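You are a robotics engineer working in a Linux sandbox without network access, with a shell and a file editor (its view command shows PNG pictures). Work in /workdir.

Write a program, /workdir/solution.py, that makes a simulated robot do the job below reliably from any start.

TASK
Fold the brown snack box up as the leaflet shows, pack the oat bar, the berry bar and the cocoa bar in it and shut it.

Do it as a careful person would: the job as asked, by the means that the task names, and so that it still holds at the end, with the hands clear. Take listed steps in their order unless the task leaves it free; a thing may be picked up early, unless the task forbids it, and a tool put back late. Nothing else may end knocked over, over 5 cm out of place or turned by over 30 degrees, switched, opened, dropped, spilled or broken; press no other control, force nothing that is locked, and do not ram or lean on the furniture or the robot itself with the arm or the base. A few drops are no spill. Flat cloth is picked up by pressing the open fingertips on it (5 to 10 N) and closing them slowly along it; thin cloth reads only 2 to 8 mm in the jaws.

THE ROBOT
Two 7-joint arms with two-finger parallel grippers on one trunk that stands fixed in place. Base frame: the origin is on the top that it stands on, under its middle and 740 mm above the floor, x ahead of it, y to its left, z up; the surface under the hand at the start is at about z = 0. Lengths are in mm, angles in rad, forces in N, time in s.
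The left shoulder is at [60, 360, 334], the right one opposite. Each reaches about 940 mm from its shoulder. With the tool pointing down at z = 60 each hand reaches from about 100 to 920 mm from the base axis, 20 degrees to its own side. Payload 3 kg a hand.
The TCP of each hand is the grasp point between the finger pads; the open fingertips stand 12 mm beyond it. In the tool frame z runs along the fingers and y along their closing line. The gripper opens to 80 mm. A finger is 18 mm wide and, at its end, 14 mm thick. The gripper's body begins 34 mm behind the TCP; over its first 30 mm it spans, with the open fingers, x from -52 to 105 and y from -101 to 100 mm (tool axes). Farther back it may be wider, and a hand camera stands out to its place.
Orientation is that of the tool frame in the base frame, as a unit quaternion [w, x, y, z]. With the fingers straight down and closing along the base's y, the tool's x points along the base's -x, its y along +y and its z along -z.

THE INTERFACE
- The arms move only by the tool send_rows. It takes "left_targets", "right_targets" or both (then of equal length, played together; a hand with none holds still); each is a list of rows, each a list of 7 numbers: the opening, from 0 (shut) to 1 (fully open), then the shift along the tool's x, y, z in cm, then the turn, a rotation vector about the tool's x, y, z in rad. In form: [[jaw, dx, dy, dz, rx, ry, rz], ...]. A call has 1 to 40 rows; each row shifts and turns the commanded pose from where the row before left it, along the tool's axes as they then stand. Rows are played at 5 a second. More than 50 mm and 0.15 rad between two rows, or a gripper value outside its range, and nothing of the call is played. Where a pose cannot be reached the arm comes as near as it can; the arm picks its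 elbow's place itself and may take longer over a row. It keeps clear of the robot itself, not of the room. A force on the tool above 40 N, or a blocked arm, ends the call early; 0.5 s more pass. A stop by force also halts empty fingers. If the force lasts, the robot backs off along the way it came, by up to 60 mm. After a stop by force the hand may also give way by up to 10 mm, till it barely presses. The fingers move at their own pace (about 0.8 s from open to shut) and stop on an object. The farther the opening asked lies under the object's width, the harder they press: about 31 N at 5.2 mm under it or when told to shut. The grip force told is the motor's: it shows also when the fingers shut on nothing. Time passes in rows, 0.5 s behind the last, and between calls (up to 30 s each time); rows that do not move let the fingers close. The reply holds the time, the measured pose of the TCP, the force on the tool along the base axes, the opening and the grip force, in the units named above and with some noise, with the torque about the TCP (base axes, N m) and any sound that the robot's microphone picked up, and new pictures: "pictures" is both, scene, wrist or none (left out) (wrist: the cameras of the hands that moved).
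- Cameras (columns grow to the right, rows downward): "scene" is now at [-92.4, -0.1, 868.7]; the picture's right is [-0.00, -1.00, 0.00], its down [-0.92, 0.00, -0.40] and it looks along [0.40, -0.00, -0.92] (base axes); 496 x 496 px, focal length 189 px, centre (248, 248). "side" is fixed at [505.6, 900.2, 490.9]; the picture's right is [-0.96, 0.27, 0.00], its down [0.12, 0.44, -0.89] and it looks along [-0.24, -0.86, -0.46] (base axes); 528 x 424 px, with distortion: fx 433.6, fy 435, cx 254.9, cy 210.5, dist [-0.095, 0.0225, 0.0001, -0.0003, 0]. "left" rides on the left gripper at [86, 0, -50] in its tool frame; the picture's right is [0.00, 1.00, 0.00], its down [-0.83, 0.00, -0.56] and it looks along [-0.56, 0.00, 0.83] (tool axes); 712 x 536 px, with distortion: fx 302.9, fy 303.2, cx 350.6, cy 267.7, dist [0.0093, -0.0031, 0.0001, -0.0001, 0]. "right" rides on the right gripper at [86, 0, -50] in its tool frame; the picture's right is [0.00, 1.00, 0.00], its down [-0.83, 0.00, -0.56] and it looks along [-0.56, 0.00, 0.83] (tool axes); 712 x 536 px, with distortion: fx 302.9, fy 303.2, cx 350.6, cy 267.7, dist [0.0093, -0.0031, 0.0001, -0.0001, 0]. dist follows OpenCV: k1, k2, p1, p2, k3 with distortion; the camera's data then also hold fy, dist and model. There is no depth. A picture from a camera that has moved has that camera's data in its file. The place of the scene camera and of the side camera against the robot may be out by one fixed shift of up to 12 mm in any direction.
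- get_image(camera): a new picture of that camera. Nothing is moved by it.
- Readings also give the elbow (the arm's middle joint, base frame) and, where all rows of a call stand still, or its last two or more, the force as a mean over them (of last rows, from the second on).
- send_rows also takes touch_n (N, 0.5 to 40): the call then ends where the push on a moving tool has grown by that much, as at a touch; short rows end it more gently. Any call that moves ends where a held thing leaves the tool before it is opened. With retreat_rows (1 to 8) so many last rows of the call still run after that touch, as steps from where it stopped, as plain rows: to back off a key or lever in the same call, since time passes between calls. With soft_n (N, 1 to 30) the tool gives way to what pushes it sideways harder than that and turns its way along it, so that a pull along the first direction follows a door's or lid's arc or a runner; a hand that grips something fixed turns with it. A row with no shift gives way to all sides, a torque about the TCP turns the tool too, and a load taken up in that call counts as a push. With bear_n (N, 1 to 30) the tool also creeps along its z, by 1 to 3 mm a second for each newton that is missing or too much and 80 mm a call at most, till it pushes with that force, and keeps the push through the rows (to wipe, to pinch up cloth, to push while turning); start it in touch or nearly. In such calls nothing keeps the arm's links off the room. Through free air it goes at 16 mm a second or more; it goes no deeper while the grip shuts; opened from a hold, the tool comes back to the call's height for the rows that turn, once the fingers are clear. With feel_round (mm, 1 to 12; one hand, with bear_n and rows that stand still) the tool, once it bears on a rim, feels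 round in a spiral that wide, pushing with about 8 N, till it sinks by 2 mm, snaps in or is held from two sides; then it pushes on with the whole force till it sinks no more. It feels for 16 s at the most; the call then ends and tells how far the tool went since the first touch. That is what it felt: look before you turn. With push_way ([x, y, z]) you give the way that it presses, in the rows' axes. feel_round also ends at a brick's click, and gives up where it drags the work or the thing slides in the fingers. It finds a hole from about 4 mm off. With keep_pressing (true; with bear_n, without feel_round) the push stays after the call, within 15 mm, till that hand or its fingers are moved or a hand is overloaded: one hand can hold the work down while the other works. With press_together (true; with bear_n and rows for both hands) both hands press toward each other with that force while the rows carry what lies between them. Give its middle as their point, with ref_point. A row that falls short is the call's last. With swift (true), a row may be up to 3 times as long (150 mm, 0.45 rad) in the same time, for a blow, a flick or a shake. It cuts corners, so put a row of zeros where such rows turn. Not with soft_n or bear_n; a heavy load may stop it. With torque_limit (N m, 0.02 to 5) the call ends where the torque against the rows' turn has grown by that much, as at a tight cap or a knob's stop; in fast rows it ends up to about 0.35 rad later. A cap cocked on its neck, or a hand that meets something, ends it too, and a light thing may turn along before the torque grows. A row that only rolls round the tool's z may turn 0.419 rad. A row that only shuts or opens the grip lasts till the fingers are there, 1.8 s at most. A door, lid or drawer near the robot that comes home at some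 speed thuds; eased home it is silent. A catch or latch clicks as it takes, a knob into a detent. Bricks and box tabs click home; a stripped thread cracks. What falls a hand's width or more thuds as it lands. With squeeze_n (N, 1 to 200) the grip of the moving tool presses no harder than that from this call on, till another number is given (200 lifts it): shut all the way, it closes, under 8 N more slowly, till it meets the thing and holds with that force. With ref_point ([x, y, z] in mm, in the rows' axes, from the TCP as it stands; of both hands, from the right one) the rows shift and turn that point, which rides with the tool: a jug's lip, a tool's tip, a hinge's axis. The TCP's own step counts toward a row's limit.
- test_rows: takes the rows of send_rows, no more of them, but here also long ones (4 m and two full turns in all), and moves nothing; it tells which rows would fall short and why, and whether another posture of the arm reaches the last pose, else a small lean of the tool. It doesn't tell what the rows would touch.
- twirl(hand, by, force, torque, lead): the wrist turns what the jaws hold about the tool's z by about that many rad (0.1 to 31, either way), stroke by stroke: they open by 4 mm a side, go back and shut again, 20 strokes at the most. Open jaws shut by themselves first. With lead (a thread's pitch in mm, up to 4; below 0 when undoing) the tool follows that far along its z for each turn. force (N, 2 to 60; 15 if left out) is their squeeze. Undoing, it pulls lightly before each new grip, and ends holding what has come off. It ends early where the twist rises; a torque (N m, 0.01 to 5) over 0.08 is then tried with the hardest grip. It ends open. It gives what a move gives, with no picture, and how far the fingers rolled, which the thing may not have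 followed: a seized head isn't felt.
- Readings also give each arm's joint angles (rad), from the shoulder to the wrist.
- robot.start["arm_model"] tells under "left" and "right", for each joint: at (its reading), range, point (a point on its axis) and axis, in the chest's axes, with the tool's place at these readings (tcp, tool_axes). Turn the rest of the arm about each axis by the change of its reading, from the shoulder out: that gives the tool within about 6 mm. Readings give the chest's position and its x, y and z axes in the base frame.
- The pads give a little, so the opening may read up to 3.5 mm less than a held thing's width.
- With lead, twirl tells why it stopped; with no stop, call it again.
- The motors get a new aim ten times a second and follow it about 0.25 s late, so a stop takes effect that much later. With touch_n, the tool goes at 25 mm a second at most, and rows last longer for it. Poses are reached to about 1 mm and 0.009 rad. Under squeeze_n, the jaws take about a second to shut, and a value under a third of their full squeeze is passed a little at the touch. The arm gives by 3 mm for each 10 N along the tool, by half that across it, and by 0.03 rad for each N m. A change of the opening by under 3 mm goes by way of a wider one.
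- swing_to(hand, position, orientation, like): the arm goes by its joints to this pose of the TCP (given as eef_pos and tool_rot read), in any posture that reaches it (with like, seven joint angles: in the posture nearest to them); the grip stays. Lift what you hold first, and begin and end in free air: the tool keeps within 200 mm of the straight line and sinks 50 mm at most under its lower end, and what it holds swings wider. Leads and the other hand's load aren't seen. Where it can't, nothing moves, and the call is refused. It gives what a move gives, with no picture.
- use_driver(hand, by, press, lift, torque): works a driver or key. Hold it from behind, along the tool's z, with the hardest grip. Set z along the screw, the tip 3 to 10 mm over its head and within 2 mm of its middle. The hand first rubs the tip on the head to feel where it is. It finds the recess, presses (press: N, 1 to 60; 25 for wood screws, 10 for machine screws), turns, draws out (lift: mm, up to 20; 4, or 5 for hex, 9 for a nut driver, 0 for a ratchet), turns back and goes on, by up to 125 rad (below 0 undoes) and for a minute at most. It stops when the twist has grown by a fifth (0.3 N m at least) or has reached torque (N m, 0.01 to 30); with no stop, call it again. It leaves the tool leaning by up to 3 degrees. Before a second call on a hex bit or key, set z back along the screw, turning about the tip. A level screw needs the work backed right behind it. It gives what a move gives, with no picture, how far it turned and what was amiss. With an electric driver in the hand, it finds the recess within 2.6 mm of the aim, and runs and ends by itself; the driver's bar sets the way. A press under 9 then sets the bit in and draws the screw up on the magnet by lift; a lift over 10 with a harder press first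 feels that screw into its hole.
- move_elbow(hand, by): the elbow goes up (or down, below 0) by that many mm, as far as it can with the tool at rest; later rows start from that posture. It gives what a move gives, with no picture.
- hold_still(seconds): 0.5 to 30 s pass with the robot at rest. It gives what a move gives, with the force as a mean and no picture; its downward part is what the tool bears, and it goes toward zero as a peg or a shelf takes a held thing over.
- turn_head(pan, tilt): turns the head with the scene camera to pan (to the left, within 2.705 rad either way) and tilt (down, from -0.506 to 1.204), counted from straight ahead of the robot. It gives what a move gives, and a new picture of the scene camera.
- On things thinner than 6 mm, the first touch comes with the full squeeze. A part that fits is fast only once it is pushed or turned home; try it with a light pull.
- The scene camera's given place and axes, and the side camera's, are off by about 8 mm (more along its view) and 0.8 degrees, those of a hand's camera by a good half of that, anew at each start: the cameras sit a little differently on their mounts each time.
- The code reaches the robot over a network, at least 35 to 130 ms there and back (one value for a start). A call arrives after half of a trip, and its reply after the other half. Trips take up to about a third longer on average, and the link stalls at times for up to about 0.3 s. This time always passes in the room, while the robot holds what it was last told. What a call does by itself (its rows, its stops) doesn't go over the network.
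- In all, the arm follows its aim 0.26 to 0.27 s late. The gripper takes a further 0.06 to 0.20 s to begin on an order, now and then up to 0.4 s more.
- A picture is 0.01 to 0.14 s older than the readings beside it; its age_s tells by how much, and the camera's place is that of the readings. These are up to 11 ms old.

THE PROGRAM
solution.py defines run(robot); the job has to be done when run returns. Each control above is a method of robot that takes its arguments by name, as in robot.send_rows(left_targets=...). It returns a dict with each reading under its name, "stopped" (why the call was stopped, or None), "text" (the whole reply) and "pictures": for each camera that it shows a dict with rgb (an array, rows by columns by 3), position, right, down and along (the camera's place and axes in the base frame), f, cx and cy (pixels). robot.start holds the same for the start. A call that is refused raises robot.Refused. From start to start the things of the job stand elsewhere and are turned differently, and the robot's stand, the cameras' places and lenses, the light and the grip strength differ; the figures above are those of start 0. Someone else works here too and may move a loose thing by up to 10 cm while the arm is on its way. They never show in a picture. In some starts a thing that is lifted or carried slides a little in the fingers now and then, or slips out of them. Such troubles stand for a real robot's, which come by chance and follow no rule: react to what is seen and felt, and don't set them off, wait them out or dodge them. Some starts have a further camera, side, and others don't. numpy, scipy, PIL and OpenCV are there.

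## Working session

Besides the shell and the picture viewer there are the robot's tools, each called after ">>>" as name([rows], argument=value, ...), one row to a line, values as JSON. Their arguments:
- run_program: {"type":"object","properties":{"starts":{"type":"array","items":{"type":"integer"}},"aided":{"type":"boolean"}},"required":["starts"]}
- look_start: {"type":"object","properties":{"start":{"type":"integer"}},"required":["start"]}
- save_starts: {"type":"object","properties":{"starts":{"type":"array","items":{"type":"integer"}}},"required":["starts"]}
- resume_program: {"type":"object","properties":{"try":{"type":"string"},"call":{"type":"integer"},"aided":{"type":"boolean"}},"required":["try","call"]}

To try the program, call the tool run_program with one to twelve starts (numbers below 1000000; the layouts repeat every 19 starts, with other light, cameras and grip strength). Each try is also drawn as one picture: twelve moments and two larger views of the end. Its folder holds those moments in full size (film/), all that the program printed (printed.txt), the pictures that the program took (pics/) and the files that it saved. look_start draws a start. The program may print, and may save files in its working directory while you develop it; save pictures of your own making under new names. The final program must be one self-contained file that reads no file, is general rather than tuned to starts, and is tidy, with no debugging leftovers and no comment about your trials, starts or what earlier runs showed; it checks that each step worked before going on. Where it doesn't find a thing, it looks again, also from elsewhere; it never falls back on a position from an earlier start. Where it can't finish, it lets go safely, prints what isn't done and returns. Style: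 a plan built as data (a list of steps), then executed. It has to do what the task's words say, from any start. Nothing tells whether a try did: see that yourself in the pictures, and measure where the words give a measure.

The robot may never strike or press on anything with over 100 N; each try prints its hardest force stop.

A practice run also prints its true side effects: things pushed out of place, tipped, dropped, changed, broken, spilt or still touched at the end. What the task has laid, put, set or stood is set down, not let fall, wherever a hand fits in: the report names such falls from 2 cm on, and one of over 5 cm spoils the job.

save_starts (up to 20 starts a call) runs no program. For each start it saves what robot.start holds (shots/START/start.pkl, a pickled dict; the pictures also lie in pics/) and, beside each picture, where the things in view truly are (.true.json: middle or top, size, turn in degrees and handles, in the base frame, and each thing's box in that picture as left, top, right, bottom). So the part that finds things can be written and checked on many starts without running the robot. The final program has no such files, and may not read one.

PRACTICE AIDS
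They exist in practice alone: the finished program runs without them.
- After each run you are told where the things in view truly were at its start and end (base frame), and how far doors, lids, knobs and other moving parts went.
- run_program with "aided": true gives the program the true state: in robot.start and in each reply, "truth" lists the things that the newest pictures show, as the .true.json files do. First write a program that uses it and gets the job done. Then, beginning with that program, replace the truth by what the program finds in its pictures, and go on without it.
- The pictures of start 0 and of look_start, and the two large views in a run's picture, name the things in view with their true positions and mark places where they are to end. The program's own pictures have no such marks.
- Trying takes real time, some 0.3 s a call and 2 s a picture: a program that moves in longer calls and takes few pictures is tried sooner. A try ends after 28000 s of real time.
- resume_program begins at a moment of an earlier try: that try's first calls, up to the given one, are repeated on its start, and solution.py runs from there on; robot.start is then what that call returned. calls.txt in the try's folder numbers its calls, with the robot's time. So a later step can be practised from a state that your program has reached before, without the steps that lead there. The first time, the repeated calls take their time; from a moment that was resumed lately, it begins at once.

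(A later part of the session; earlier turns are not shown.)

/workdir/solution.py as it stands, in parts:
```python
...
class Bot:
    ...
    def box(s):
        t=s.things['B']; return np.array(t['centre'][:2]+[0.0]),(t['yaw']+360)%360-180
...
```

```bash
cd /workdir; cat > core.py <<'E'
import math
import numpy as np
from scipy.spatial.transform import Rotation
np.set_printoptions(suppress=True,precision=1,linewidth=200)
X,Y,Z=np.eye(3)
def vec(*a): return np.array(a,float)
def unit(v):
    v=np.asarray(v,float); return v/np.linalg.norm(v)
def rot(axis,deg): return Rotation.from_rotvec(unit(axis)*math.radians(deg)).as_matrix()
def down(deg): return rot(Z,deg)@np.diag([1.,-1,-1])
def rotvec(R): return Rotation.from_matrix(R).as_rotvec()
def sin(d): return math.sin(math.radians(d))
def cos(d): return math.cos(math.radians(d))
def q2R(q): return Rotation.from_quat([q[1],q[2],q[3],q[0]]).as_matrix()
def R2q(R):
    q=Rotation.from_matrix(R).as_quat(); return [float(q[3]),float(q[0]),float(q[1]),float(q[2])]
OTHER={'left':'right','right':'left'}
DH=[(0,334,0),(0,0,-90),(0,316,90),(82.5,0,90),(-82.5,384,-90),(0,0,90),(88,0,90)]
SIGN={'right':vec(1,1,1,-1,1,-1,1),'left':vec(-1,1,-1,-1,-1,-1,-1)}
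ZERO=vec(0,0,0,0,0,math.pi,0)
LIM=np.array([[-2.86234,2.86234],[-1.72788,1.72788],[-2.86234,2.86234],[0.10472,3.03687],[-2.86234,2.86234],[-0.57596,3.12414],[-3.64774,2.07694]])
BASE={'left':vec(60,360,0),'right':vec(60,-360,0)}
TOOL=np.array([[-1,0,0,0],[0,-1,0,0],[0,0,1,207],[0,0,0,1.]])
def frames(h,q):
    T=np.eye(4); T[:3,3]=BASE[h]; out=[T]
    for (a,d,al),t in zip(DH,SIGN[h]*q+ZERO):
        ca,sa,c,s=round(cos(al)),round(sin(al)),math.cos(t),math.sin(t)
        T=T@np.array([[c,-s,0,a],[s*ca,c*ca,-sa,-sa*d],[s*sa,c*sa,ca,ca*d],[0,0,0,1]]); out.append(T)
    return np.array(out+[T@TOOL])
def fk(h,q):
    T=frames(h,q)[-1]; return T[:3,3],T[:3,:3]
def turn_of(R):
    v=vec(R[2,1]-R[1,2],R[0,2]-R[2,0],R[1,0]-R[0,1])/2; s=math.sqrt(v@v); c=(np.trace(R)-1)/2
    if s<1e-3: return v if c>0 else rotvec(R)
    return v/s*math.atan2(s,c)
def jac(h,F):
    A=F[1:8,:3,2]*SIGN[h][:,None]; d=(F[8,:3,3]-F[1:8,:3,3])/300
    return np.vstack([(A[:,[1,2,0]]*d[:,[2,0,1]]-A[:,[2,0,1]]*d[:,[1,2,0]]).T,A.T])
def ik(h,p,R,q,rest=None):
    for k in range(40):
        F=frames(h,q); e=np.r_[(p-F[8,:3,3])/300,turn_of(R@F[8,:3,:3].T)]
        pulling=rest is not None and k<12
        if np.abs(e).max()<3e-4 and not pulling: return q
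        J=jac(h,F); P=J.T@np.linalg.inv(J@J.T+1e-5*np.eye(6)); dq=P@e
        if pulling: dq+=0.7*(np.eye(7)-P@J)@(rest-q)
        q=q+dq*min(1,0.4/(np.abs(dq).max()+1e-9))
    return None
def margin(q): return np.minimum(q-LIM[:,0],LIM[:,1]-q).min()
BALLS=np.array([(0,0,0,20,75),(0,0,0,80,65),(0,0,0,140,58),(0,-70,30,25,55),(0,-70,-30,25,55),
 (1,0,-75,0,56),(1,0,-30,0,60),(1,0,-25,-70,58),(1,0,0,-130,60),
 (2,0,0,30,58),(2,0,0,75,56),(2,0,-70,25,58),(2,0,-130,0,58),(2,0,-180,0,56),
 (3,0,0,-100,58),(3,25,15,-55,56),(3,82,58,0,54),(3,82,25,0,55),
 (4,0,0,25,55),(4,0,0,58,54),(4,-55,50,15,56),(4,-82,100,0,57),
 (5,0,35,0,50),(5,0,82,0,49),(5,0,0,-230,56),(5,0,35,-180,52),(5,0,72,-135,34),(5,0,85,-95,32),(5,0,88,-55,38),
 (6,0,0,5,50),(6,45,0,0,50),(6,88,38,0,45),(6,88,-10,0,46),(7,0,0,70,46),(7,0,55,85,28),(7,0,-55,85,28)]
 +[(8,0,y,z,r) for y in (-80,-60,-40,-20,0,20,40,60,80) for z,r in ((-55,23),(-85,28))]
 +[(8,-35,0,-54,21),(8,-35,0,-70,21),(8,45,0,-88,14),(8,66,0,-78,12),(8,88,0,-66,23)]
 +[(9,0,s*y,z,r) for s in (1,-1) for y,z,r in ((8,3,10),(10,-18,13))],float)
LINK=BALLS[:,0].astype(int); RAD=BALLS[:,4]
def balls(h,q,jaw=1.0):
    F=frames(h,q)[np.minimum(LINK,8)]; p=BALLS[:,1:4].copy()
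    p[LINK==9,1]+=np.sign(p[LINK==9,1])*40*jaw
    return np.einsum('nij,nj->ni',F[:,:3,:3],p)+F[:,:3,3]
MAST=np.array([(0,0,15,48),(0,0,55,40),(50,10,90,18),(50,-10,90,18),(20,0,90,28),(-20,0,90,28),(-60,0,90,28),(-100,0,90,28)]+[(-6-0.195*(z-100),0,z,21) for z in range(110,860,20)],float)
def gap(a,ra,b,rb): return (np.sqrt(((a[:,None]-b[None])**2).sum(2))-ra[:,None]-rb[None]).min()
# panel: parent, hinge point, outward direction, outline
def mirror(name,parent,hinge,out,outline):
    o={}
    for tag,s in (('+',1),('-',-1)):
        o[name+tag]=(parent.replace('*',tag),(s*hinge[0],hinge[1]),(s*out[0],out[1]),[(s*u,v) for u,v in outline][::s])
    return o
def sym(half): return half+[(-u,v) for u,v in half[::-1]]
PANELS={'floor':(None,(0,0),(0,0),sym([(86.3,-91.5),(86.3,91.5)])),
 **mirror('side','floor',(86.3,0),(1,0),[(86.3,-89),(135.3,-89),(135.3,89),(86.3,89)]),
 **mirror('front ear','side*',(112,88),(0,1),[(90.5,89),(133,89),(133,129.5),(123,149.5),(90.5,149.5)]),
 **mirror('back ear','side*',(112,-88),(0,-1),[(91.5,-89),(91.5,-143.5),(123,-143.5),(133,-123.5),(133,-89)]),
 'front':('floor',(0,91.5),(0,1),sym([(88.5,91.5),(88.5,138.5)])),
 'top':('front',(0,138.5),(0,1),sym([(86,138.5),(86,145.6)])),
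 'inner':('top',(0,145.6),(0,1),sym([(84.5,145.6),(82,192.5)])),
 'back':('floor',(0,-91.5),(0,-1),sym([(88.5,-139),(88.5,-91.5)])),
 'lid':('back',(0,-139),(0,-1),sym([(84,-312),(84,-139)])),
 'flap':('lid',(0,-312),(0,-1),sym([(67,-353),(78,-312)])),
 **mirror('wing','lid',(82,-225),(1,0),[(84,-306),(123,-291),(123,-187),(106,-159),(92,-147),(84,-145)])}
class Box:
    def __init__(s,xy=(0,0),yaw=0,angles=None):
        s.xy=np.array(xy[:2],float); s.yaw=yaw; s.angles={n:0.0 for n in PANELS if n!='floor'}; s.angles.update(angles or {})
    @property
    def R(s): return rot(Z,s.yaw)
    def at(s,*p): return np.r_[s.xy,0]+s.R@np.array(p[0] if len(p)==1 else p,float)
    def local(s,p): return s.R.T@(p-np.r_[s.xy,0])
    def poses(s):
        T={'floor':(s.R,np.r_[s.xy,0])}
        for n,(par,hg,out,_) in PANELS.items():
            if par:
                R0,t0=T[par]; R=rot(np.cross((*out,0),Z),s.angles[n]); h=vec(*hg,1.5)
                T[n]=(R0@R,t0+R0@(h-R@h))
        return T
    def plates(s):
        out=[]
        for n,(R,t) in s.poses().items():
            o=np.array(PANELS[n][3]); lo,hi=o.min(0),o.max(0)
            out.append((R,t+R@vec(*(lo+hi)/2,1.5),vec(*(hi-lo)/2,1.5)))
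        return [np.array(a) for a in zip(*out)]
def plate_gap(P,r,plates):
    R,c,half=plates
    d=np.abs(np.einsum('mnk,mkj->mnj',P[None]-c[:,None],R))-half[:,None]
    return (np.linalg.norm(np.maximum(d,0),axis=2)+np.minimum(d.max(2),0)-r).min()
class Room:
    def __init__(s): s.easel=None; s.plates=None
    def easel_gap(s,P,r):
        if s.easel is None: return 999
        c,yaw=s.easel; L=(P-np.r_[c,0])@rot(Z,yaw)
        d=np.c_[-0.808*(L[:,0]+96.5)+0.589*L[:,2],L[:,0]-96.5,np.abs(L[:,1])-210]
        top=L[:,2]-265
        side=np.hypot(np.maximum(np.maximum(d[:,:2].max(1),top),0),np.maximum(d[:,2],0))
        return (side+np.minimum(d.max(1),0)-r).min()
    def gaps(s,h,q,jaw,other,card=True):
        P=balls(h,q,jaw); mv=LINK>=2; far=LINK>=5; g={}
        g['mast']=gap(P[mv],RAD[mv],MAST[:,:3],MAST[:,3])
        g['self']=gap(P[far],RAD[far],P[LINK<=1],RAD[LINK<=1])
        if other is not None: g['other']=gap(P[mv],RAD[mv],other,RAD)
        g['easel']=s.easel_gap(P[mv],RAD[mv])
        body=mv&(LINK<9) if not card else mv
        g['table']=(P[body,2]-RAD[body]).min()
        if s.plates is not None: g['box']=plate_gap(P[body&far],RAD[body&far],s.plates)
        g['joint']=margin(q)*200
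        return g
def between(a,b,step=40,turn=0.14):
    rv=rotvec(a[1].T@b[1]); n=max(1,math.ceil(max(np.linalg.norm(b[0]-a[0])/step,np.linalg.norm(rv)/turn)))
    return [(a[0]+(b[0]-a[0])*k/n,a[1]@Rotation.from_rotvec(rv*k/n).as_matrix()) for k in range(1,n+1)]
def seed(h,p,R,swivel=0.0):
    d=p-R[:,2]*207-BASE[h]; az=math.atan2(d[1],d[0]); sg=SIGN[h][0]
    rel=sg*(math.atan2(R[1,0],R[0,0])-az)
    q7=(math.pi-rel+3.927)%(2*math.pi)-3.927
    return vec(sg*az-1.2*swivel,-0.3*abs(swivel)+0.1,1.2*swivel,2.5,0.6*swivel,0.6,q7)
def postures(h,p,R,swivels=(0,0.3,-0.3,0.6,-0.6,0.9,-0.9)):
    for sw in swivels:
        s=seed(h,p,R,sw); q=ik(h,p,R,s,s)
        if q is not None and margin(q)>0.02: yield q
def follow(h,q,poses):
    out=[]; last=fk(h,q)
    for pose in poses:
        for p,R in between(last,pose,40,0.25):
            q=ik(h,p,R,q)
            if q is None: return None
            out.append(q)
        last=pose
    return out
E
cat > bot.py <<'E'
NAMES={'left side':'side+','right side':'side-','left front ear':'front ear+','right front ear':'front ear-','left back ear':'back ear+','right back ear':'back ear-','front wall':'front','wall top':'top','inner wall':'inner','back wall':'back','lid':'lid','lid flap':'flap','left lid wing':'wing+','right lid wing':'wing-'}
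class Bot:
    def __init__(s,robot):
        s.r=robot; s.last=robot.start; s.room=Room(); s.box=Box(); s.rng=np.random.default_rng(0)
        s.jaw={h:min(1.0,max(0.0,robot.start[h+'_width']/80)) for h in OTHER}
        for h in s.jaw:
            if s.jaw[h]<0.06: s.jaw[h]=0.0
        s.aim={h:s.pose(h) for h in OTHER}; s.things={}
        s.note(robot.start)
    def note(s,r):
        piv=[]
        for t in r.get('truth') or []:
            n=t['name'].replace('brown snack box','').strip(); s.things[n]=t
            if n=='leaflet': s.room.easel=(np.array(t['centre'][:2]),t['yaw']+90)
            if n=='': s.box.xy=np.array(t['centre'][:2]); s.box.yaw=(t['yaw']+360)%360-180; s.tilt=t['tilt']; piv.append((vec(0,0,0),t['centre']))
            if n in NAMES: s.box.angles[NAMES[n]]=t['now']
        if piv:
            T=Box(angles=s.box.angles).poses()
            for t in r['truth']:
                n=NAMES.get(t['name'].replace('brown snack box','').strip())
                if n in ('side+','side-','front','back','lid','flap','top','inner') and (n in ('side+','side-','front','back') or abs(t['pivot'][2])<3):
                    R,o=T[n]; piv.append((o+R@vec(*PANELS[n][1],1.5),t['pivot']))
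            if len(piv)>3:
                a=np.array([p[0][:2] for p in piv]); b=np.array([p[1][:2] for p in piv]); za=(a-a.mean(0))@[1,1j]; zb=(b-b.mean(0))@[1,1j]
                yaw=np.degrees(np.angle((zb*za.conj()).sum()))
                if abs(yaw-s.box.yaw)<0.7: s.box.yaw=yaw; s.box.xy=b.mean(0)-rot(Z,yaw)[:2,:2]@a.mean(0)
        s.room.plates=s.box.plates()
    def pose(s,h): return np.array(s.last[h+'_eef_pos'],float), q2R(s.last[h+'_tool_rot'])
    def q(s,h): return np.array(s.last[h+'_joint angles'])
    def F(s,h): return s.box.R.T@np.array(s.last[h+'_contact_force'])
    def tell(s):
        for l in s.last['text'].split('\n'):
            if 'changed by as much' not in l and not l.startswith(('left_','right_','clock','chest','head','left joints','right joints','stops so far','hardest')): print('   >',l[:150])
    def st(s,tag=''):
        print(tag,*[f"| {h[0]} {s.box.local(s.pose(h)[0])} F {s.F(h)} w {s.last[h+'_width']}" for h in OTHER])
    def rows(s,h,wps,step):
        last=s.aim[h]; out=[]
        for w in wps:
            seg=between(last,w,step); j0=s.jaw[h]; j1=w[2] if len(w)>2 else j0
            for k,pose in enumerate(seg):
                out.append([float(x) for x in (j0+(j1-j0)*(k+1)/len(seg),*(last[1].T@(pose[0]-last[0])/10),*rotvec(last[1].T@pose[1]))]); last=pose
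            s.jaw[h]=j1
        return out
    def go(s,h,*wps,step=40,still=0,**kw):
        rows=s.rows(h,wps,step); rows+=[[s.jaw[h],0,0,0,0,0,0]]*still
        for i in range(0,len(rows),40):
            s.last=s.r.send_rows(**{h+'_targets':rows[i:i+40]},pictures='none',**kw); s.tell()
            bad=s.last['stopped'] or 'out of reach' in s.last['text']
            if bad: break
        s.aim[h]=s.pose(h) if bad or 'bear_n' in kw else (wps[-1][:2] if wps else s.aim[h])
        return not bad
    def grip(s,h,jaw,**kw):
        s.jaw[h]=jaw; return s.go(h,still=1,**kw)
    def bx(s,cam='scene'):
        r=s.r.get_image(camera=cam); s.note(r)
        seen=[NAMES.get(t['name'].replace('brown snack box','').strip()) for t in r['truth']]
        print('   BOX',s.box.xy,round(s.box.yaw,1),'tilt',s.tilt,{n+('' if n in seen else '?'):a for n,a in s.box.angles.items() if abs(a)>1.5})
    def land(s,h,p,R,n=3,depth=8):
        s.go(h,(p+[0,0,6],R)); s.go(h,(p-[0,0,depth],R),step=2,touch_n=n)
        return s.pose(h)[0]
    def keep(s,h,n=25,still=10): s.go(h,still=still,bear_n=n,keep_pressing=True)
    def others(s,h): return balls(OTHER[h],s.q(OTHER[h]),s.jaw[OTHER[h]])
    def clear(s,h,qs,card=True,other=None):
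        other=s.others(h) if other is None else other; out={}
        for q in qs:
            for k,v in s.room.gaps(h,q,s.jaw[h],other,card).items(): out[k]=min(out.get(k,999),round(v))
        return out
    def choose(s,h,poses):
        best=None
        for q in postures(h,*poses[0][:2]):
            qs=follow(h,q,poses)
            if qs is None: continue
            g=s.clear(h,qs,False); sc=min(min(v for k,v in g.items() if k not in('box','table')),40)-2*np.abs(q-seed(h,*poses[0][:2])).sum()
            if best is None or sc>best[0]: best=(sc,q,g)
        print('   posture',h,best and best[1].round(2).tolist(),best and best[2])
        return best[1]
    def route(s,h,goal):
        other=s.others(h); start=s.q(h)
        room=lambda q: s.room.gaps(h,q,s.jaw[h],other)
        g0,g1=room(start),room(goal); need={k:min(6 if k=='joint' else 25,g0[k]-2,g1[k]-2) for k in g0}
        def free(a,b):
            n=int(np.abs(b-a).max()/0.04)+2; ts=np.linspace(0,1,n); ts=ts[np.argsort(np.abs(ts-0.5))]
            return all(all(v>=need[k] for k,v in room(a+(b-a)*t).items()) for t in np.r_[ts[::5],ts])
        if free(start,goal): return [goal]
        def raised(q):
            out=[q]
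            for d in (0.2,0.4,0.6,0.9):
                for dq in (vec(0,-d,0,0,0,d,0),vec(0,-d*0.7,0,-d*0.5,0,d*1.2,0)):
                    if margin(q+dq)>0.05 and free(q,q+dq): out.append(q+dq)
            return out
        A,B=raised(start),raised(goal)
        for a,b in sorted(((a,b) for a in A for b in B),key=lambda w:np.abs(w[0]-start).sum()+np.abs(w[1]-goal).sum()):
            if free(a,b): return [w for w in (a,b) if w is not start and w is not goal]+[goal]
        trees=[[(a,[a]) for a in A],[(b,[b]) for b in B]]
        for k in range(600):
            me,you=trees[k%2],trees[1-k%2]; n,path=me[s.rng.integers(len(me))]; w=n+s.rng.normal(0,0.3,7)
            if not free(n,w): continue
            me.append((w,path+[w])); m,p2=min(you,key=lambda t:np.abs(t[0]-w).sum())
            if free(w,m):
                p=(path+[w]+p2[::-1]) if k%2==0 else (p2+[w]+path[::-1])
                return [w for w in p if w is not start and w is not goal]+[goal]
        raise RuntimeError('no route')
    def swing(s,h,goal):
        r=s.route(h,goal)
        for q in r:
            p,R=fk(h,q); s.last=s.r.swing_to(hand=h,position=[float(x) for x in p],orientation=R2q(R),like=[float(x) for x in q]); s.tell()
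            if np.abs(s.q(h)-q).max()>0.06: print('   swing off',(s.q(h)-q).round(2).tolist())
        s.aim[h]=s.pose(h)
    def reach(s,h,*poses):
        s.swing(h,s.choose(h,poses))
    def park(s,h):
        sg=1 if h=='left' else -1
        s.reach(h,(vec(330,sg*420,340),down(180)))
    def P(s,u,v,z,R,*jaw): return (s.box.at(u,v,z),s.box.R@R,*jaw)
E
cat > mk.sh <<'E'
cat core.py bot.py > solution.py; cat >> solution.py
E
sh mk.sh <<'E'
def run(robot):
    b=Bot(robot); b.bx()
    b.park('left'); b.park('right')
    h='right'; R=rot(X,28)@down(-90)
    tip=R@vec(-8.7,0,12.2); print(tip)
    P=lambda u,v,z: b.P(*(vec(u,v,z)-tip),R)
    b.reach(h,P(0,78,45),P(0,78,3))
    b.bx(h)
    b.go(h,P(0,78,20)); b.land(h,*P(0,78,3)); b.st()
    for k in range(7):
        b.go(h,(b.aim[h][0]+b.box.R@[0,1.5,0],b.aim[h][1]),bear_n=3,still=2,push_way=list(b.aim[h][1].T@-Z)); print(b.box.local(b.pose(h)[0])+tip,b.F(h))
    b.bx(h)
E
```

```text
(no output)
```

>>> run_program(starts=[11], aided=true)

```text
start 11: the program ran to its end; ended at 20 s after 16 calls; force stops 0; side effects: sb box is still touched; picture: runs/026_start11/film.png
truly, at the start (base frame, mm): brown snack box middle [141.0, 140.0, 2.0], turned 174.0 degrees; oat bar middle [505.0, 546.0, 10.0], turned 57.0 degrees; brown snack box inside top [141.0, 139.0, 3.0], turned 174.0 degrees; berry bar middle [324.0, 508.0, 10.0], turned -12.0 degrees; cocoa bar middle [488.0, -316.0, 10.0], turned -10.0 degrees; charging chart middle [761.0, 50.0, 133.0], turned 90.0 degrees; battery pack middle [500.0, 370.0, 13.0], turned -168.0 degrees; leaflet middle [478.0, 29.0, 133.0], turned -81.0 degrees; brown snack box left front ear middle [263.0, 245.0, 2.0], turned to -0.0 degrees (shut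 90.0, open 0.0); brown snack box inner wall middle [159.0, 308.0, 2.0], turned to 0.0 degrees (shut 90.0, open 0.0); brown snack box wall top middle [157.0, 282.0, 2.0], turned to -0.0 degrees (shut 90.0, open 0.0)
truly, at the end (base frame, mm): brown snack box middle [142.0, 147.0, 2.0], turned 174.0 degrees; oat bar middle [505.0, 546.0, 10.0], turned 57.0 degrees; brown snack box inside top [142.0, 145.0, 3.0], turned 174.0 degrees; berry bar middle [324.0, 508.0, 10.0], turned -12.0 degrees; cocoa bar middle [488.0, -316.0, 10.0], turned -10.0 degrees; brown snack box front wall middle [155.0, 261.0, 2.0], turned to 0.0 degrees (shut 90.0, open 0.0); brown snack box wall top middle [158.0, 288.0, 2.0], turned to -0.0 degrees (shut 90.0, open 0.0); brown snack box inner wall middle [161.0, 314.0, 2.0], turned to -0.0 degrees (shut 90.0, open 0.0); brown snack box right front ear middle [46.0, 275.0, 2.0], turned to 0.0 degrees (shut 90.0, open 0.0); brown snack box left front ear middle [264.0, 251.0, 2.0], turned to 0.0 degrees (shut 90.0, open 0.0); brown snack box right side middle [33.0, 159.0, 2.0], turned to 0.0 degrees (shut 90.0, open 0.0); brown snack box left side middle [252.0, 134.0, 2.0], turned to 0.0 degrees (shut 90.0, open 0.0); brown snack box back wall middle [129.0, 32.0, 2.0], turned to 0.0 degrees (shut 90.0, open 0.0); brown snack box left back ear middle [239.0, 20.0, 2.0], turned to 0.0 degrees (shut 90.0, open 0.0); brown snack box lid middle [117.0, -77.0, 2.0], turned to -0.0 degrees (shut 90.0, open 0.0); brown snack box right lid wing middle [17.0, -69.0, 2.0], turned to 0.0 degrees (shut 90.0, open 0.0)
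truly, parts that move: brown snack box left front ear turns from 90 (shut) to 0 (open) degrees: -0 at the start, -0 to -0 on the way, 0 at the end; brown snack box inner wall turns from 90 (shut) to 0 (open) degrees: 0 at the start, 0 to 0 on the way, -0 at the end; brown snack box wall top turns from 90 (shut) to 0 (open) degrees: -0 at the start, -0 to -0 on the way, -0 at the end; brown snack box front wall turns from 90 (shut) to 0 (open) degrees: -0 at the start, -0 to -0 on the way, 0 at the end; brown snack box right front ear turns from 90 (shut) to 0 (open) degrees: -0 at the start, -0 to -0 on the way, 0 at the end; brown snack box right side turns from 90 (shut) to 0 (open) degrees: 0 at the start, 0 to 0 on the way, 0 at the end; brown snack box left side turns from 90 (shut) to 0 (open) degrees: 0 at the start, 0 to 0 on the way, 0 at the end; brown snack box back wall turns from 90 (shut) to 0 (open) degrees: -0 at the start, -0 to -0 on the way, 0 at the end
   BOX [141. 140.] -6.0 tilt 0 {}
   posture left [-0.22, -0.92, 0.0, 2.82, 0.0, 1.25, -0.22] {'mast': 186, 'self': 127, 'other': 318, 'easel': 237, 'table': 276, 'box': 377, 'joint': 44}
   posture right [-0.22, -0.92, -0.0, 2.82, -0.0, 1.25, -0.22] {'mast': 186, 'self': 121, 'other': 412, 'easel': 322, 'table': 276, 'box': 413, 'joint': 44}
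[-0.  13.4 -6.7]
   posture right [1.25, 0.59, 0.23, 2.36, 0.33, -0.3, -0.4] {'mast': 18, 'self': 254, 'other': 70, 'easel': 118, 'table': 4, 'box': 1, 'joint': 41}
   BOX [141.  140.3] -6.3 tilt 0 {}
 | l [157.8 298.1 340. ] F [0.4 0.  0. ] w 79.7 | r [ 0.1 64.3 17.9] F [-0.3 -1.5  2. ] w 80.0
[ 0.7 78.8 11.2] [-0.9 -1.2  3.3]
[ 0.4 80.8 11.2] [ 0.2 -1.   3.5]
[ 0.7 81.9 11.4] [-1.4 -1.6  3.4]
[ 0.5 83.3 11. ] [ 0.3 -1.   3.3]
[ 0.6 85.6 11.2] [-0.1 -1.1  2.8]
[ 0.2 86.2 11.4] [-0.5 -0.7  3.4]
[ 0.2 88.  11.5] [-0.4 -0.8  1. ]
   BOX [142.  146.7] -6.3 tilt 0 {}
```

```bash
cd /workdir && ls && cat core.py && cat bot.py && cat mk.sh
```

```text
bot.py
core.py
dev.py
kin.py
lay.py
lib0.py
mk.sh
mont.py
ov.py
panda.py
pics
runs
scan.py
shots
solution.py
start0
import math
import numpy as np
from scipy.spatial.transform import Rotation
np.set_printoptions(suppress=True,precision=1,linewidth=200)
X,Y,Z=np.eye(3)
def vec(*a): return np.array(a,float)
def unit(v):
    v=np.asarray(v,float); return v/np.linalg.norm(v)
def rot(axis,deg): return Rotation.from_rotvec(unit(axis)*math.radians(deg)).as_matrix()
def down(deg): return rot(Z,deg)@np.diag([1.,-1,-1])
def rotvec(R): return Rotation.from_matrix(R).as_rotvec()
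def sin(d): return math.sin(math.radians(d))
def cos(d): return math.cos(math.radians(d))
def q2R(q): return Rotation.from_quat([q[1],q[2],q[3],q[0]]).as_matrix()
def R2q(R):
    q=Rotation.from_matrix(R).as_quat(); return [float(q[3]),float(q[0]),float(q[1]),float(q[2])]
OTHER={'left':'right','right':'left'}
DH=[(0,334,0),(0,0,-90),(0,316,90),(82.5,0,90),(-82.5,384,-90),(0,0,90),(88,0,90)]
SIGN={'right':vec(1,1,1,-1,1,-1,1),'left':vec(-1,1,-1,-1,-1,-1,-1)}
ZERO=vec(0,0,0,0,0,math.pi,0)
LIM=np.array([[-2.86234,2.86234],[-1.72788,1.72788],[-2.86234,2.86234],[0.10472,3.03687],[-2.86234,2.86234],[-0.57596,3.12414],[-3.64774,2.07694]])
BASE={'left':vec(60,360,0),'right':vec(60,-360,0)}
TOOL=np.array([[-1,0,0,0],[0,-1,0,0],[0,0,1,207],[0,0,0,1.]])
def frames(h,q):
    T=np.eye(4); T[:3,3]=BASE[h]; out=[T]
    for (a,d,al),t in zip(DH,SIGN[h]*q+ZERO):
        ca,sa,c,s=round(cos(al)),round(sin(al)),math.cos(t),math.sin(t)
        T=T@np.array([[c,-s,0,a],[s*ca,c*ca,-sa,-sa*d],[s*sa,c*sa,ca,ca*d],[0,0,0,1]]); out.append(T)
    return np.array(out+[T@TOOL])
def fk(h,q):
    T=frames(h,q)[-1]; return T[:3,3],T[:3,:3]
def turn_of(R):
    v=vec(R[2,1]-R[1,2],R[0,2]-R[2,0],R[1,0]-R[0,1])/2; s=math.sqrt(v@v); c=(np.trace(R)-1)/2
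    if s<1e-3: return v if c>0 else rotvec(R)
    return v/s*math.atan2(s,c)
def jac(h,F):
    A=F[1:8,:3,2]*SIGN[h][:,None]; d=(F[8,:3,3]-F[1:8,:3,3])/300
    return np.vstack([(A[:,[1,2,0]]*d[:,[2,0,1]]-A[:,[2,0,1]]*d[:,[1,2,0]]).T,A.T])
def ik(h,p,R,q,rest=None):
    for k in range(40):
        F=frames(h,q); e=np.r_[(p-F[8,:3,3])/300,turn_of(R@F[8,:3,:3].T)]
        pulling=rest is not None and k<12
        if np.abs(e).max()<3e-4 and not pulling: return q
        J=jac(h,F); P=J.T@np.linalg.inv(J@J.T+1e-5*np.eye(6)); dq=P@e
        if pulling: dq+=0.7*(np.eye(7)-P@J)@(rest-q)
        q=q+dq*min(1,0.4/(np.abs(dq).max()+1e-9))
    return None
def margin(q): return np.minimum(q-LIM[:,0],LIM[:,1]-q).min()
BALLS=np.array([(0,0,0,20,75),(0,0,0,80,65),(0,0,0,140,58),(0,-70,30,25,55),(0,-70,-30,25,55),
 (1,0,-75,0,56),(1,0,-30,0,60),(1,0,-25,-70,58),(1,0,0,-130,60),
 (2,0,0,30,58),(2,0,0,75,56),(2,0,-70,25,58),(2,0,-130,0,58),(2,0,-180,0,56),
 (3,0,0,-100,58),(3,25,15,-55,56),(3,82,58,0,54),(3,82,25,0,55),
 (4,0,0,25,55),(4,0,0,58,54),(4,-55,50,15,56),(4,-82,100,0,57),
 (5,0,35,0,50),(5,0,82,0,49),(5,0,0,-230,56),(5,0,35,-180,52),(5,0,72,-135,34),(5,0,85,-95,32),(5,0,88,-55,38),
 (6,0,0,5,50),(6,45,0,0,50),(6,88,38,0,45),(6,88,-10,0,46),(7,0,0,70,46),(7,0,55,85,28),(7,0,-55,85,28)]
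 +[(8,0,y,z,r) for y in (-80,-60,-40,-20,0,20,40,60,80) for z,r in ((-55,23),(-85,28))]
 +[(8,-35,0,-54,21),(8,-35,0,-70,21),(8,45,0,-88,14),(8,66,0,-78,12),(8,88,0,-66,23)]
 +[(9,0,s*y,z,r) for s in (1,-1) for y,z,r in ((8,3,10),(10,-18,13))],float)
LINK=BALLS[:,0].astype(int); RAD=BALLS[:,4]
def balls(h,q,jaw=1.0):
    F=frames(h,q)[np.minimum(LINK,8)]; p=BALLS[:,1:4].copy()
    p[LINK==9,1]+=np.sign(p[LINK==9,1])*40*jaw
    return np.einsum('nij,nj->ni',F[:,:3,:3],p)+F[:,:3,3]
MAST=np.array([(0,0,15,48),(0,0,55,40),(50,10,90,18),(50,-10,90,18),(20,0,90,28),(-20,0,90,28),(-60,0,90,28),(-100,0,90,28)]+[(-6-0.195*(z-100),0,z,21) for z in range(110,860,20)],float)
def gap(a,ra,b,rb): return (np.sqrt(((a[:,None]-b[None])**2).sum(2))-ra[:,None]-rb[None]).min()
# panel: parent, hinge point, outward direction, outline
def mirror(name,parent,hinge,out,outline):
    o={}
    for tag,s in (('+',1),('-',-1)):
        o[name+tag]=(parent.replace('*',tag),(s*hinge[0],hinge[1]),(s*out[0],out[1]),[(s*u,v) for u,v in outline][::s])
    return o
def sym(half): return half+[(-u,v) for u,v in half[::-1]]
PANELS={'floor':(None,(0,0),(0,0),sym([(86.3,-91.5),(86.3,91.5)])),
 **mirror('side','floor',(86.3,0),(1,0),[(86.3,-89),(135.3,-89),(135.3,89),(86.3,89)]),
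 **mirror('front ear','side*',(112,88),(0,1),[(90.5,89),(133,89),(133,129.5),(123,149.5),(90.5,149.5)]),
 **mirror('back ear','side*',(112,-88),(0,-1),[(91.5,-89),(91.5,-143.5),(123,-143.5),(133,-123.5),(133,-89)]),
 'front':('floor',(0,91.5),(0,1),sym([(88.5,91.5),(88.5,138.5)])),
 'top':('front',(0,138.5),(0,1),sym([(86,138.5),(86,145.6)])),
 'inner':('top',(0,145.6),(0,1),sym([(84.5,145.6),(82,192.5)])),
 'back':('floor',(0,-91.5),(0,-1),sym([(88.5,-139),(88.5,-91.5)])),
 'lid':('back',(0,-139),(0,-1),sym([(84,-312),(84,-139)])),
 'flap':('lid',(0,-312),(0,-1),sym([(67,-353),(78,-312)])),
 **mirror('wing','lid',(82,-225),(1,0),[(84,-306),(123,-291),(123,-187),(106,-159),(92,-147),(84,-145)])}
class Box:
    def __init__(s,xy=(0,0),yaw=0,angles=None):
        s.xy=np.array(xy[:2],float); s.yaw=yaw; s.angles={n:0.0 for n in PANELS if n!='floor'}; s.angles.update(angles or {})
    @property
    def R(s): return rot(Z,s.yaw)
    def at(s,*p): return np.r_[s.xy,0]+s.R@np.array(p[0] if len(p)==1 else p,float)
    def local(s,p): return s.R.T@(p-np.r_[s.xy,0])
    def poses(s):
        T={'floor':(s.R,np.r_[s.xy,0])}
        for n,(par,hg,out,_) in PANELS.items():
            if par:
                R0,t0=T[par]; R=rot(np.cross((*out,0),Z),s.angles[n]); h=vec(*hg,1.5)
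                T[n]=(R0@R,t0+R0@(h-R@h))
        return T
    def plates(s):
        out=[]
        for n,(R,t) in s.poses().items():
            o=np.array(PANELS[n][3]); lo,hi=o.min(0),o.max(0)
            out.append((R,t+R@vec(*(lo+hi)/2,1.5),vec(*(hi-lo)/2,1.5)))
        return [np.array(a) for a in zip(*out)]
def plate_gap(P,r,plates):
    R,c,half=plates
    d=np.abs(np.einsum('mnk,mkj->mnj',P[None]-c[:,None],R))-half[:,None]
    return (np.linalg.norm(np.maximum(d,0),axis=2)+np.minimum(d.max(2),0)-r).min()
class Room:
    def __init__(s): s.easel=None; s.plates=None
    def easel_gap(s,P,r):
        if s.easel is None: return 999
        c,yaw=s.easel; L=(P-np.r_[c,0])@rot(Z,yaw)
        d=np.c_[-0.808*(L[:,0]+96.5)+0.589*L[:,2],L[:,0]-96.5,np.abs(L[:,1])-210]
        top=L[:,2]-265
        side=np.hypot(np.maximum(np.maximum(d[:,:2].max(1),top),0),np.maximum(d[:,2],0))
        return (side+np.minimum(d.max(1),0)-r).min()
    def gaps(s,h,q,jaw,other,card=True):
        P=balls(h,q,jaw); mv=LINK>=2; far=LINK>=5; g={}
        g['mast']=gap(P[mv],RAD[mv],MAST[:,:3],MAST[:,3])
        g['self']=gap(P[far],RAD[far],P[LINK<=1],RAD[LINK<=1])
        if other is not None: g['other']=gap(P[mv],RAD[mv],other,RAD)
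        g['easel']=s.easel_gap(P[mv],RAD[mv])
        body=mv&(LINK<9) if not card else mv
        g['table']=(P[body,2]-RAD[body]).min()
        if s.plates is not None: g['box']=plate_gap(P[body&far],RAD[body&far],s.plates)
        g['joint']=margin(q)*200
        return g
def between(a,b,step=40,turn=0.14):
    rv=rotvec(a[1].T@b[1]); n=max(1,math.ceil(max(np.linalg.norm(b[0]-a[0])/step,np.linalg.norm(rv)/turn)))
    return [(a[0]+(b[0]-a[0])*k/n,a[1]@Rotation.from_rotvec(rv*k/n).as_matrix()) for k in range(1,n+1)]
def seed(h,p,R,swivel=0.0):
    d=p-R[:,2]*207-BASE[h]; az=math.atan2(d[1],d[0]); sg=SIGN[h][0]
    rel=sg*(math.atan2(R[1,0],R[0,0])-az)
    q7=(math.pi-rel+3.927)%(2*math.pi)-3.927
    return vec(sg*az-1.2*swivel,-0.3*abs(swivel)+0.1,1.2*swivel,2.5,0.6*swivel,0.6,q7)
def postures(h,p,R,swivels=(0,0.3,-0.3,0.6,-0.6,0.9,-0.9)):
    for sw in swivels:
        s=seed(h,p,R,sw); q=ik(h,p,R,s,s)
        if q is not None and margin(q)>0.02: yield q
def follow(h,q,poses):
    out=[]; last=fk(h,q)
    for pose in poses:
        for p,R in between(last,pose,40,0.25):
            q=ik(h,p,R,q)
            if q is None: return None
            out.append(q)
        last=pose
    return out
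NAMES={'left side':'side+','right side':'side-','left front ear':'front ear+','right front ear':'front ear-','left back ear':'back ear+','right back ear':'back ear-','front wall':'front','wall top':'top','inner wall':'inner','back wall':'back','lid':'lid','lid flap':'flap','left lid wing':'wing+','right lid wing':'wing-'}
class Bot:
    def __init__(s,robot):
        s.r=robot; s.last=robot.start; s.room=Room(); s.box=Box(); s.rng=np.random.default_rng(0)
        s.jaw={h:min(1.0,max(0.0,robot.start[h+'_width']/80)) for h in OTHER}
        for h in s.jaw:
            if s.jaw[h]<0.06: s.jaw[h]=0.0
        s.aim={h:s.pose(h) for h in OTHER}; s.things={}
        s.note(robot.start)
    def note(s,r):
        piv=[]
        for t in r.get('truth') or []:
            n=t['name'].replace('brown snack box','').strip(); s.things[n]=t
            if n=='leaflet': s.room.easel=(np.array(t['centre'][:2]),t['yaw']+90)
            if n=='': s.box.xy=np.array(t['centre'][:2]); s.box.yaw=(t['yaw']+360)%360-180; s.tilt=t['tilt']; piv.append((vec(0,0,0),t['centre']))
            if n in NAMES: s.box.angles[NAMES[n]]=t['now']
        if piv:
            T=Box(angles=s.box.angles).poses()
            for t in r['truth']:
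                n=NAMES.get(t['name'].replace('brown snack box','').strip())
                if n in ('side+','side-','front','back','lid','flap','top','inner') and (n in ('side+','side-','front','back') or abs(t['pivot'][2])<3):
                    R,o=T[n]; piv.append((o+R@vec(*PANELS[n][1],1.5),t['pivot']))
            if len(piv)>3:
                a=np.array([p[0][:2] for p in piv]); b=np.array([p[1][:2] for p in piv]); za=(a-a.mean(0))@[1,1j]; zb=(b-b.mean(0))@[1,1j]
                yaw=np.degrees(np.angle((zb*za.conj()).sum()))
                if abs(yaw-s.box.yaw)<0.7: s.box.yaw=yaw; s.box.xy=b.mean(0)-rot(Z,yaw)[:2,:2]@a.mean(0)
        s.room.plates=s.box.plates()
    def pose(s,h): return np.array(s.last[h+'_eef_pos'],float), q2R(s.last[h+'_tool_rot'])
    def q(s,h): return np.array(s.last[h+'_joint angles'])
    def F(s,h): return s.box.R.T@np.array(s.last[h+'_contact_force'])
    def tell(s):
        for l in s.last['text'].split('\n'):
            if 'changed by as much' not in l and not l.startswith(('left_','right_','clock','chest','head','left joints','right joints','stops so far','hardest')): print('   >',l[:150])
    def st(s,tag=''):
        print(tag,*[f"| {h[0]} {s.box.local(s.pose(h)[0])} F {s.F(h)} w {s.last[h+'_width']}" for h in OTHER])
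    def rows(s,h,wps,step):
        last=s.aim[h]; out=[]
        for w in wps:
            seg=between(last,w,step); j0=s.jaw[h]; j1=w[2] if len(w)>2 else j0
            for k,pose in enumerate(seg):
                out.append([float(x) for x in (j0+(j1-j0)*(k+1)/len(seg),*(last[1].T@(pose[0]-last[0])/10),*rotvec(last[1].T@pose[1]))]); last=pose
            s.jaw[h]=j1
        return out
    def go(s,h,*wps,step=40,still=0,**kw):
        rows=s.rows(h,wps,step); rows+=[[s.jaw[h],0,0,0,0,0,0]]*still
        for i in range(0,len(rows),40):
            s.last=s.r.send_rows(**{h+'_targets':rows[i:i+40]},pictures='none',**kw); s.tell()
            bad=s.last['stopped'] or 'out of reach' in s.last['text']
            if bad: break
        s.aim[h]=s.pose(h) if bad or 'bear_n' in kw else (wps[-1][:2] if wps else s.aim[h])
        return not bad
    def grip(s,h,jaw,**kw):
        s.jaw[h]=jaw; return s.go(h,still=1,**kw)
    def bx(s,cam='scene'):
        r=s.r.get_image(camera=cam); s.note(r)
        seen=[NAMES.get(t['name'].replace('brown snack box','').strip()) for t in r['truth']]
        print('   BOX',s.box.xy,round(s.box.yaw,1),'tilt',s.tilt,{n+('' if n in seen else '?'):a for n,a in s.box.angles.items() if abs(a)>1.5})
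    def land(s,h,p,R,n=3,depth=8):
        s.go(h,(p+[0,0,6],R)); s.go(h,(p-[0,0,depth],R),step=2,touch_n=n)
        return s.pose(h)[0]
    def keep(s,h,n=25,still=10): s.go(h,still=still,bear_n=n,keep_pressing=True)
    def others(s,h): return balls(OTHER[h],s.q(OTHER[h]),s.jaw[OTHER[h]])
    def clear(s,h,qs,card=True,other=None):
        other=s.others(h) if other is None else other; out={}
        for q in qs:
            for k,v in s.room.gaps(h,q,s.jaw[h],other,card).items(): out[k]=min(out.get(k,999),round(v))
        return out
    def choose(s,h,poses):
        best=None
        for q in postures(h,*poses[0][:2]):
            qs=follow(h,q,poses)
            if qs is None: continue
            g=s.clear(h,qs,False); sc=min(min(v for k,v in g.items() if k not in('box','table')),40)-2*np.abs(q-seed(h,*poses[0][:2])).sum()
            if best is None or sc>best[0]: best=(sc,q,g)
        print('   posture',h,best and best[1].round(2).tolist(),best and best[2])
        return best[1]
    def route(s,h,goal):
        other=s.others(h); start=s.q(h)
        room=lambda q: s.room.gaps(h,q,s.jaw[h],other)
        g0,g1=room(start),room(goal); need={k:min(6 if k=='joint' else 25,g0[k]-2,g1[k]-2) for k in g0}
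        def free(a,b):
            n=int(np.abs(b-a).max()/0.04)+2; ts=np.linspace(0,1,n); ts=ts[np.argsort(np.abs(ts-0.5))]
            return all(all(v>=need[k] for k,v in room(a+(b-a)*t).items()) for t in np.r_[ts[::5],ts])
        if free(start,goal): return [goal]
        def raised(q):
            out=[q]
            for d in (0.2,0.4,0.6,0.9):
                for dq in (vec(0,-d,0,0,0,d,0),vec(0,-d*0.7,0,-d*0.5,0,d*1.2,0)):
                    if margin(q+dq)>0.05 and free(q,q+dq): out.append(q+dq)
            return out
        A,B=raised(start),raised(goal)
        for a,b in sorted(((a,b) for a in A for b in B),key=lambda w:np.abs(w[0]-start).sum()+np.abs(w[1]-goal).sum()):
            if free(a,b): return [w for w in (a,b) if w is not start and w is not goal]+[goal]
        trees=[[(a,[a]) for a in A],[(b,[b]) for b in B]]
        for k in range(600):
            me,you=trees[k%2],trees[1-k%2]; n,path=me[s.rng.integers(len(me))]; w=n+s.rng.normal(0,0.3,7)
            if not free(n,w): continue
            me.append((w,path+[w])); m,p2=min(you,key=lambda t:np.abs(t[0]-w).sum())
            if free(w,m):
                p=(path+[w]+p2[::-1]) if k%2==0 else (p2+[w]+path[::-1])
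                return [w for w in p if w is not start and w is not goal]+[goal]
        raise RuntimeError('no route')
    def swing(s,h,goal):
        r=s.route(h,goal)
        for q in r:
            p,R=fk(h,q); s.last=s.r.swing_to(hand=h,position=[float(x) for x in p],orientation=R2q(R),like=[float(x) for x in q]); s.tell()
            if np.abs(s.q(h)-q).max()>0.06: print('   swing off',(s.q(h)-q).round(2).tolist())
        s.aim[h]=s.pose(h)
    def reach(s,h,*poses):
        s.swing(h,s.choose(h,poses))
    def park(s,h):
        sg=1 if h=='left' else -1
        s.reach(h,(vec(330,sg*420,340),down(180)))
    def P(s,u,v,z,R,*jaw): return (s.box.at(u,v,z),s.box.R@R,*jaw)
cat core.py bot.py > solution.py; cat >> solution.py
```

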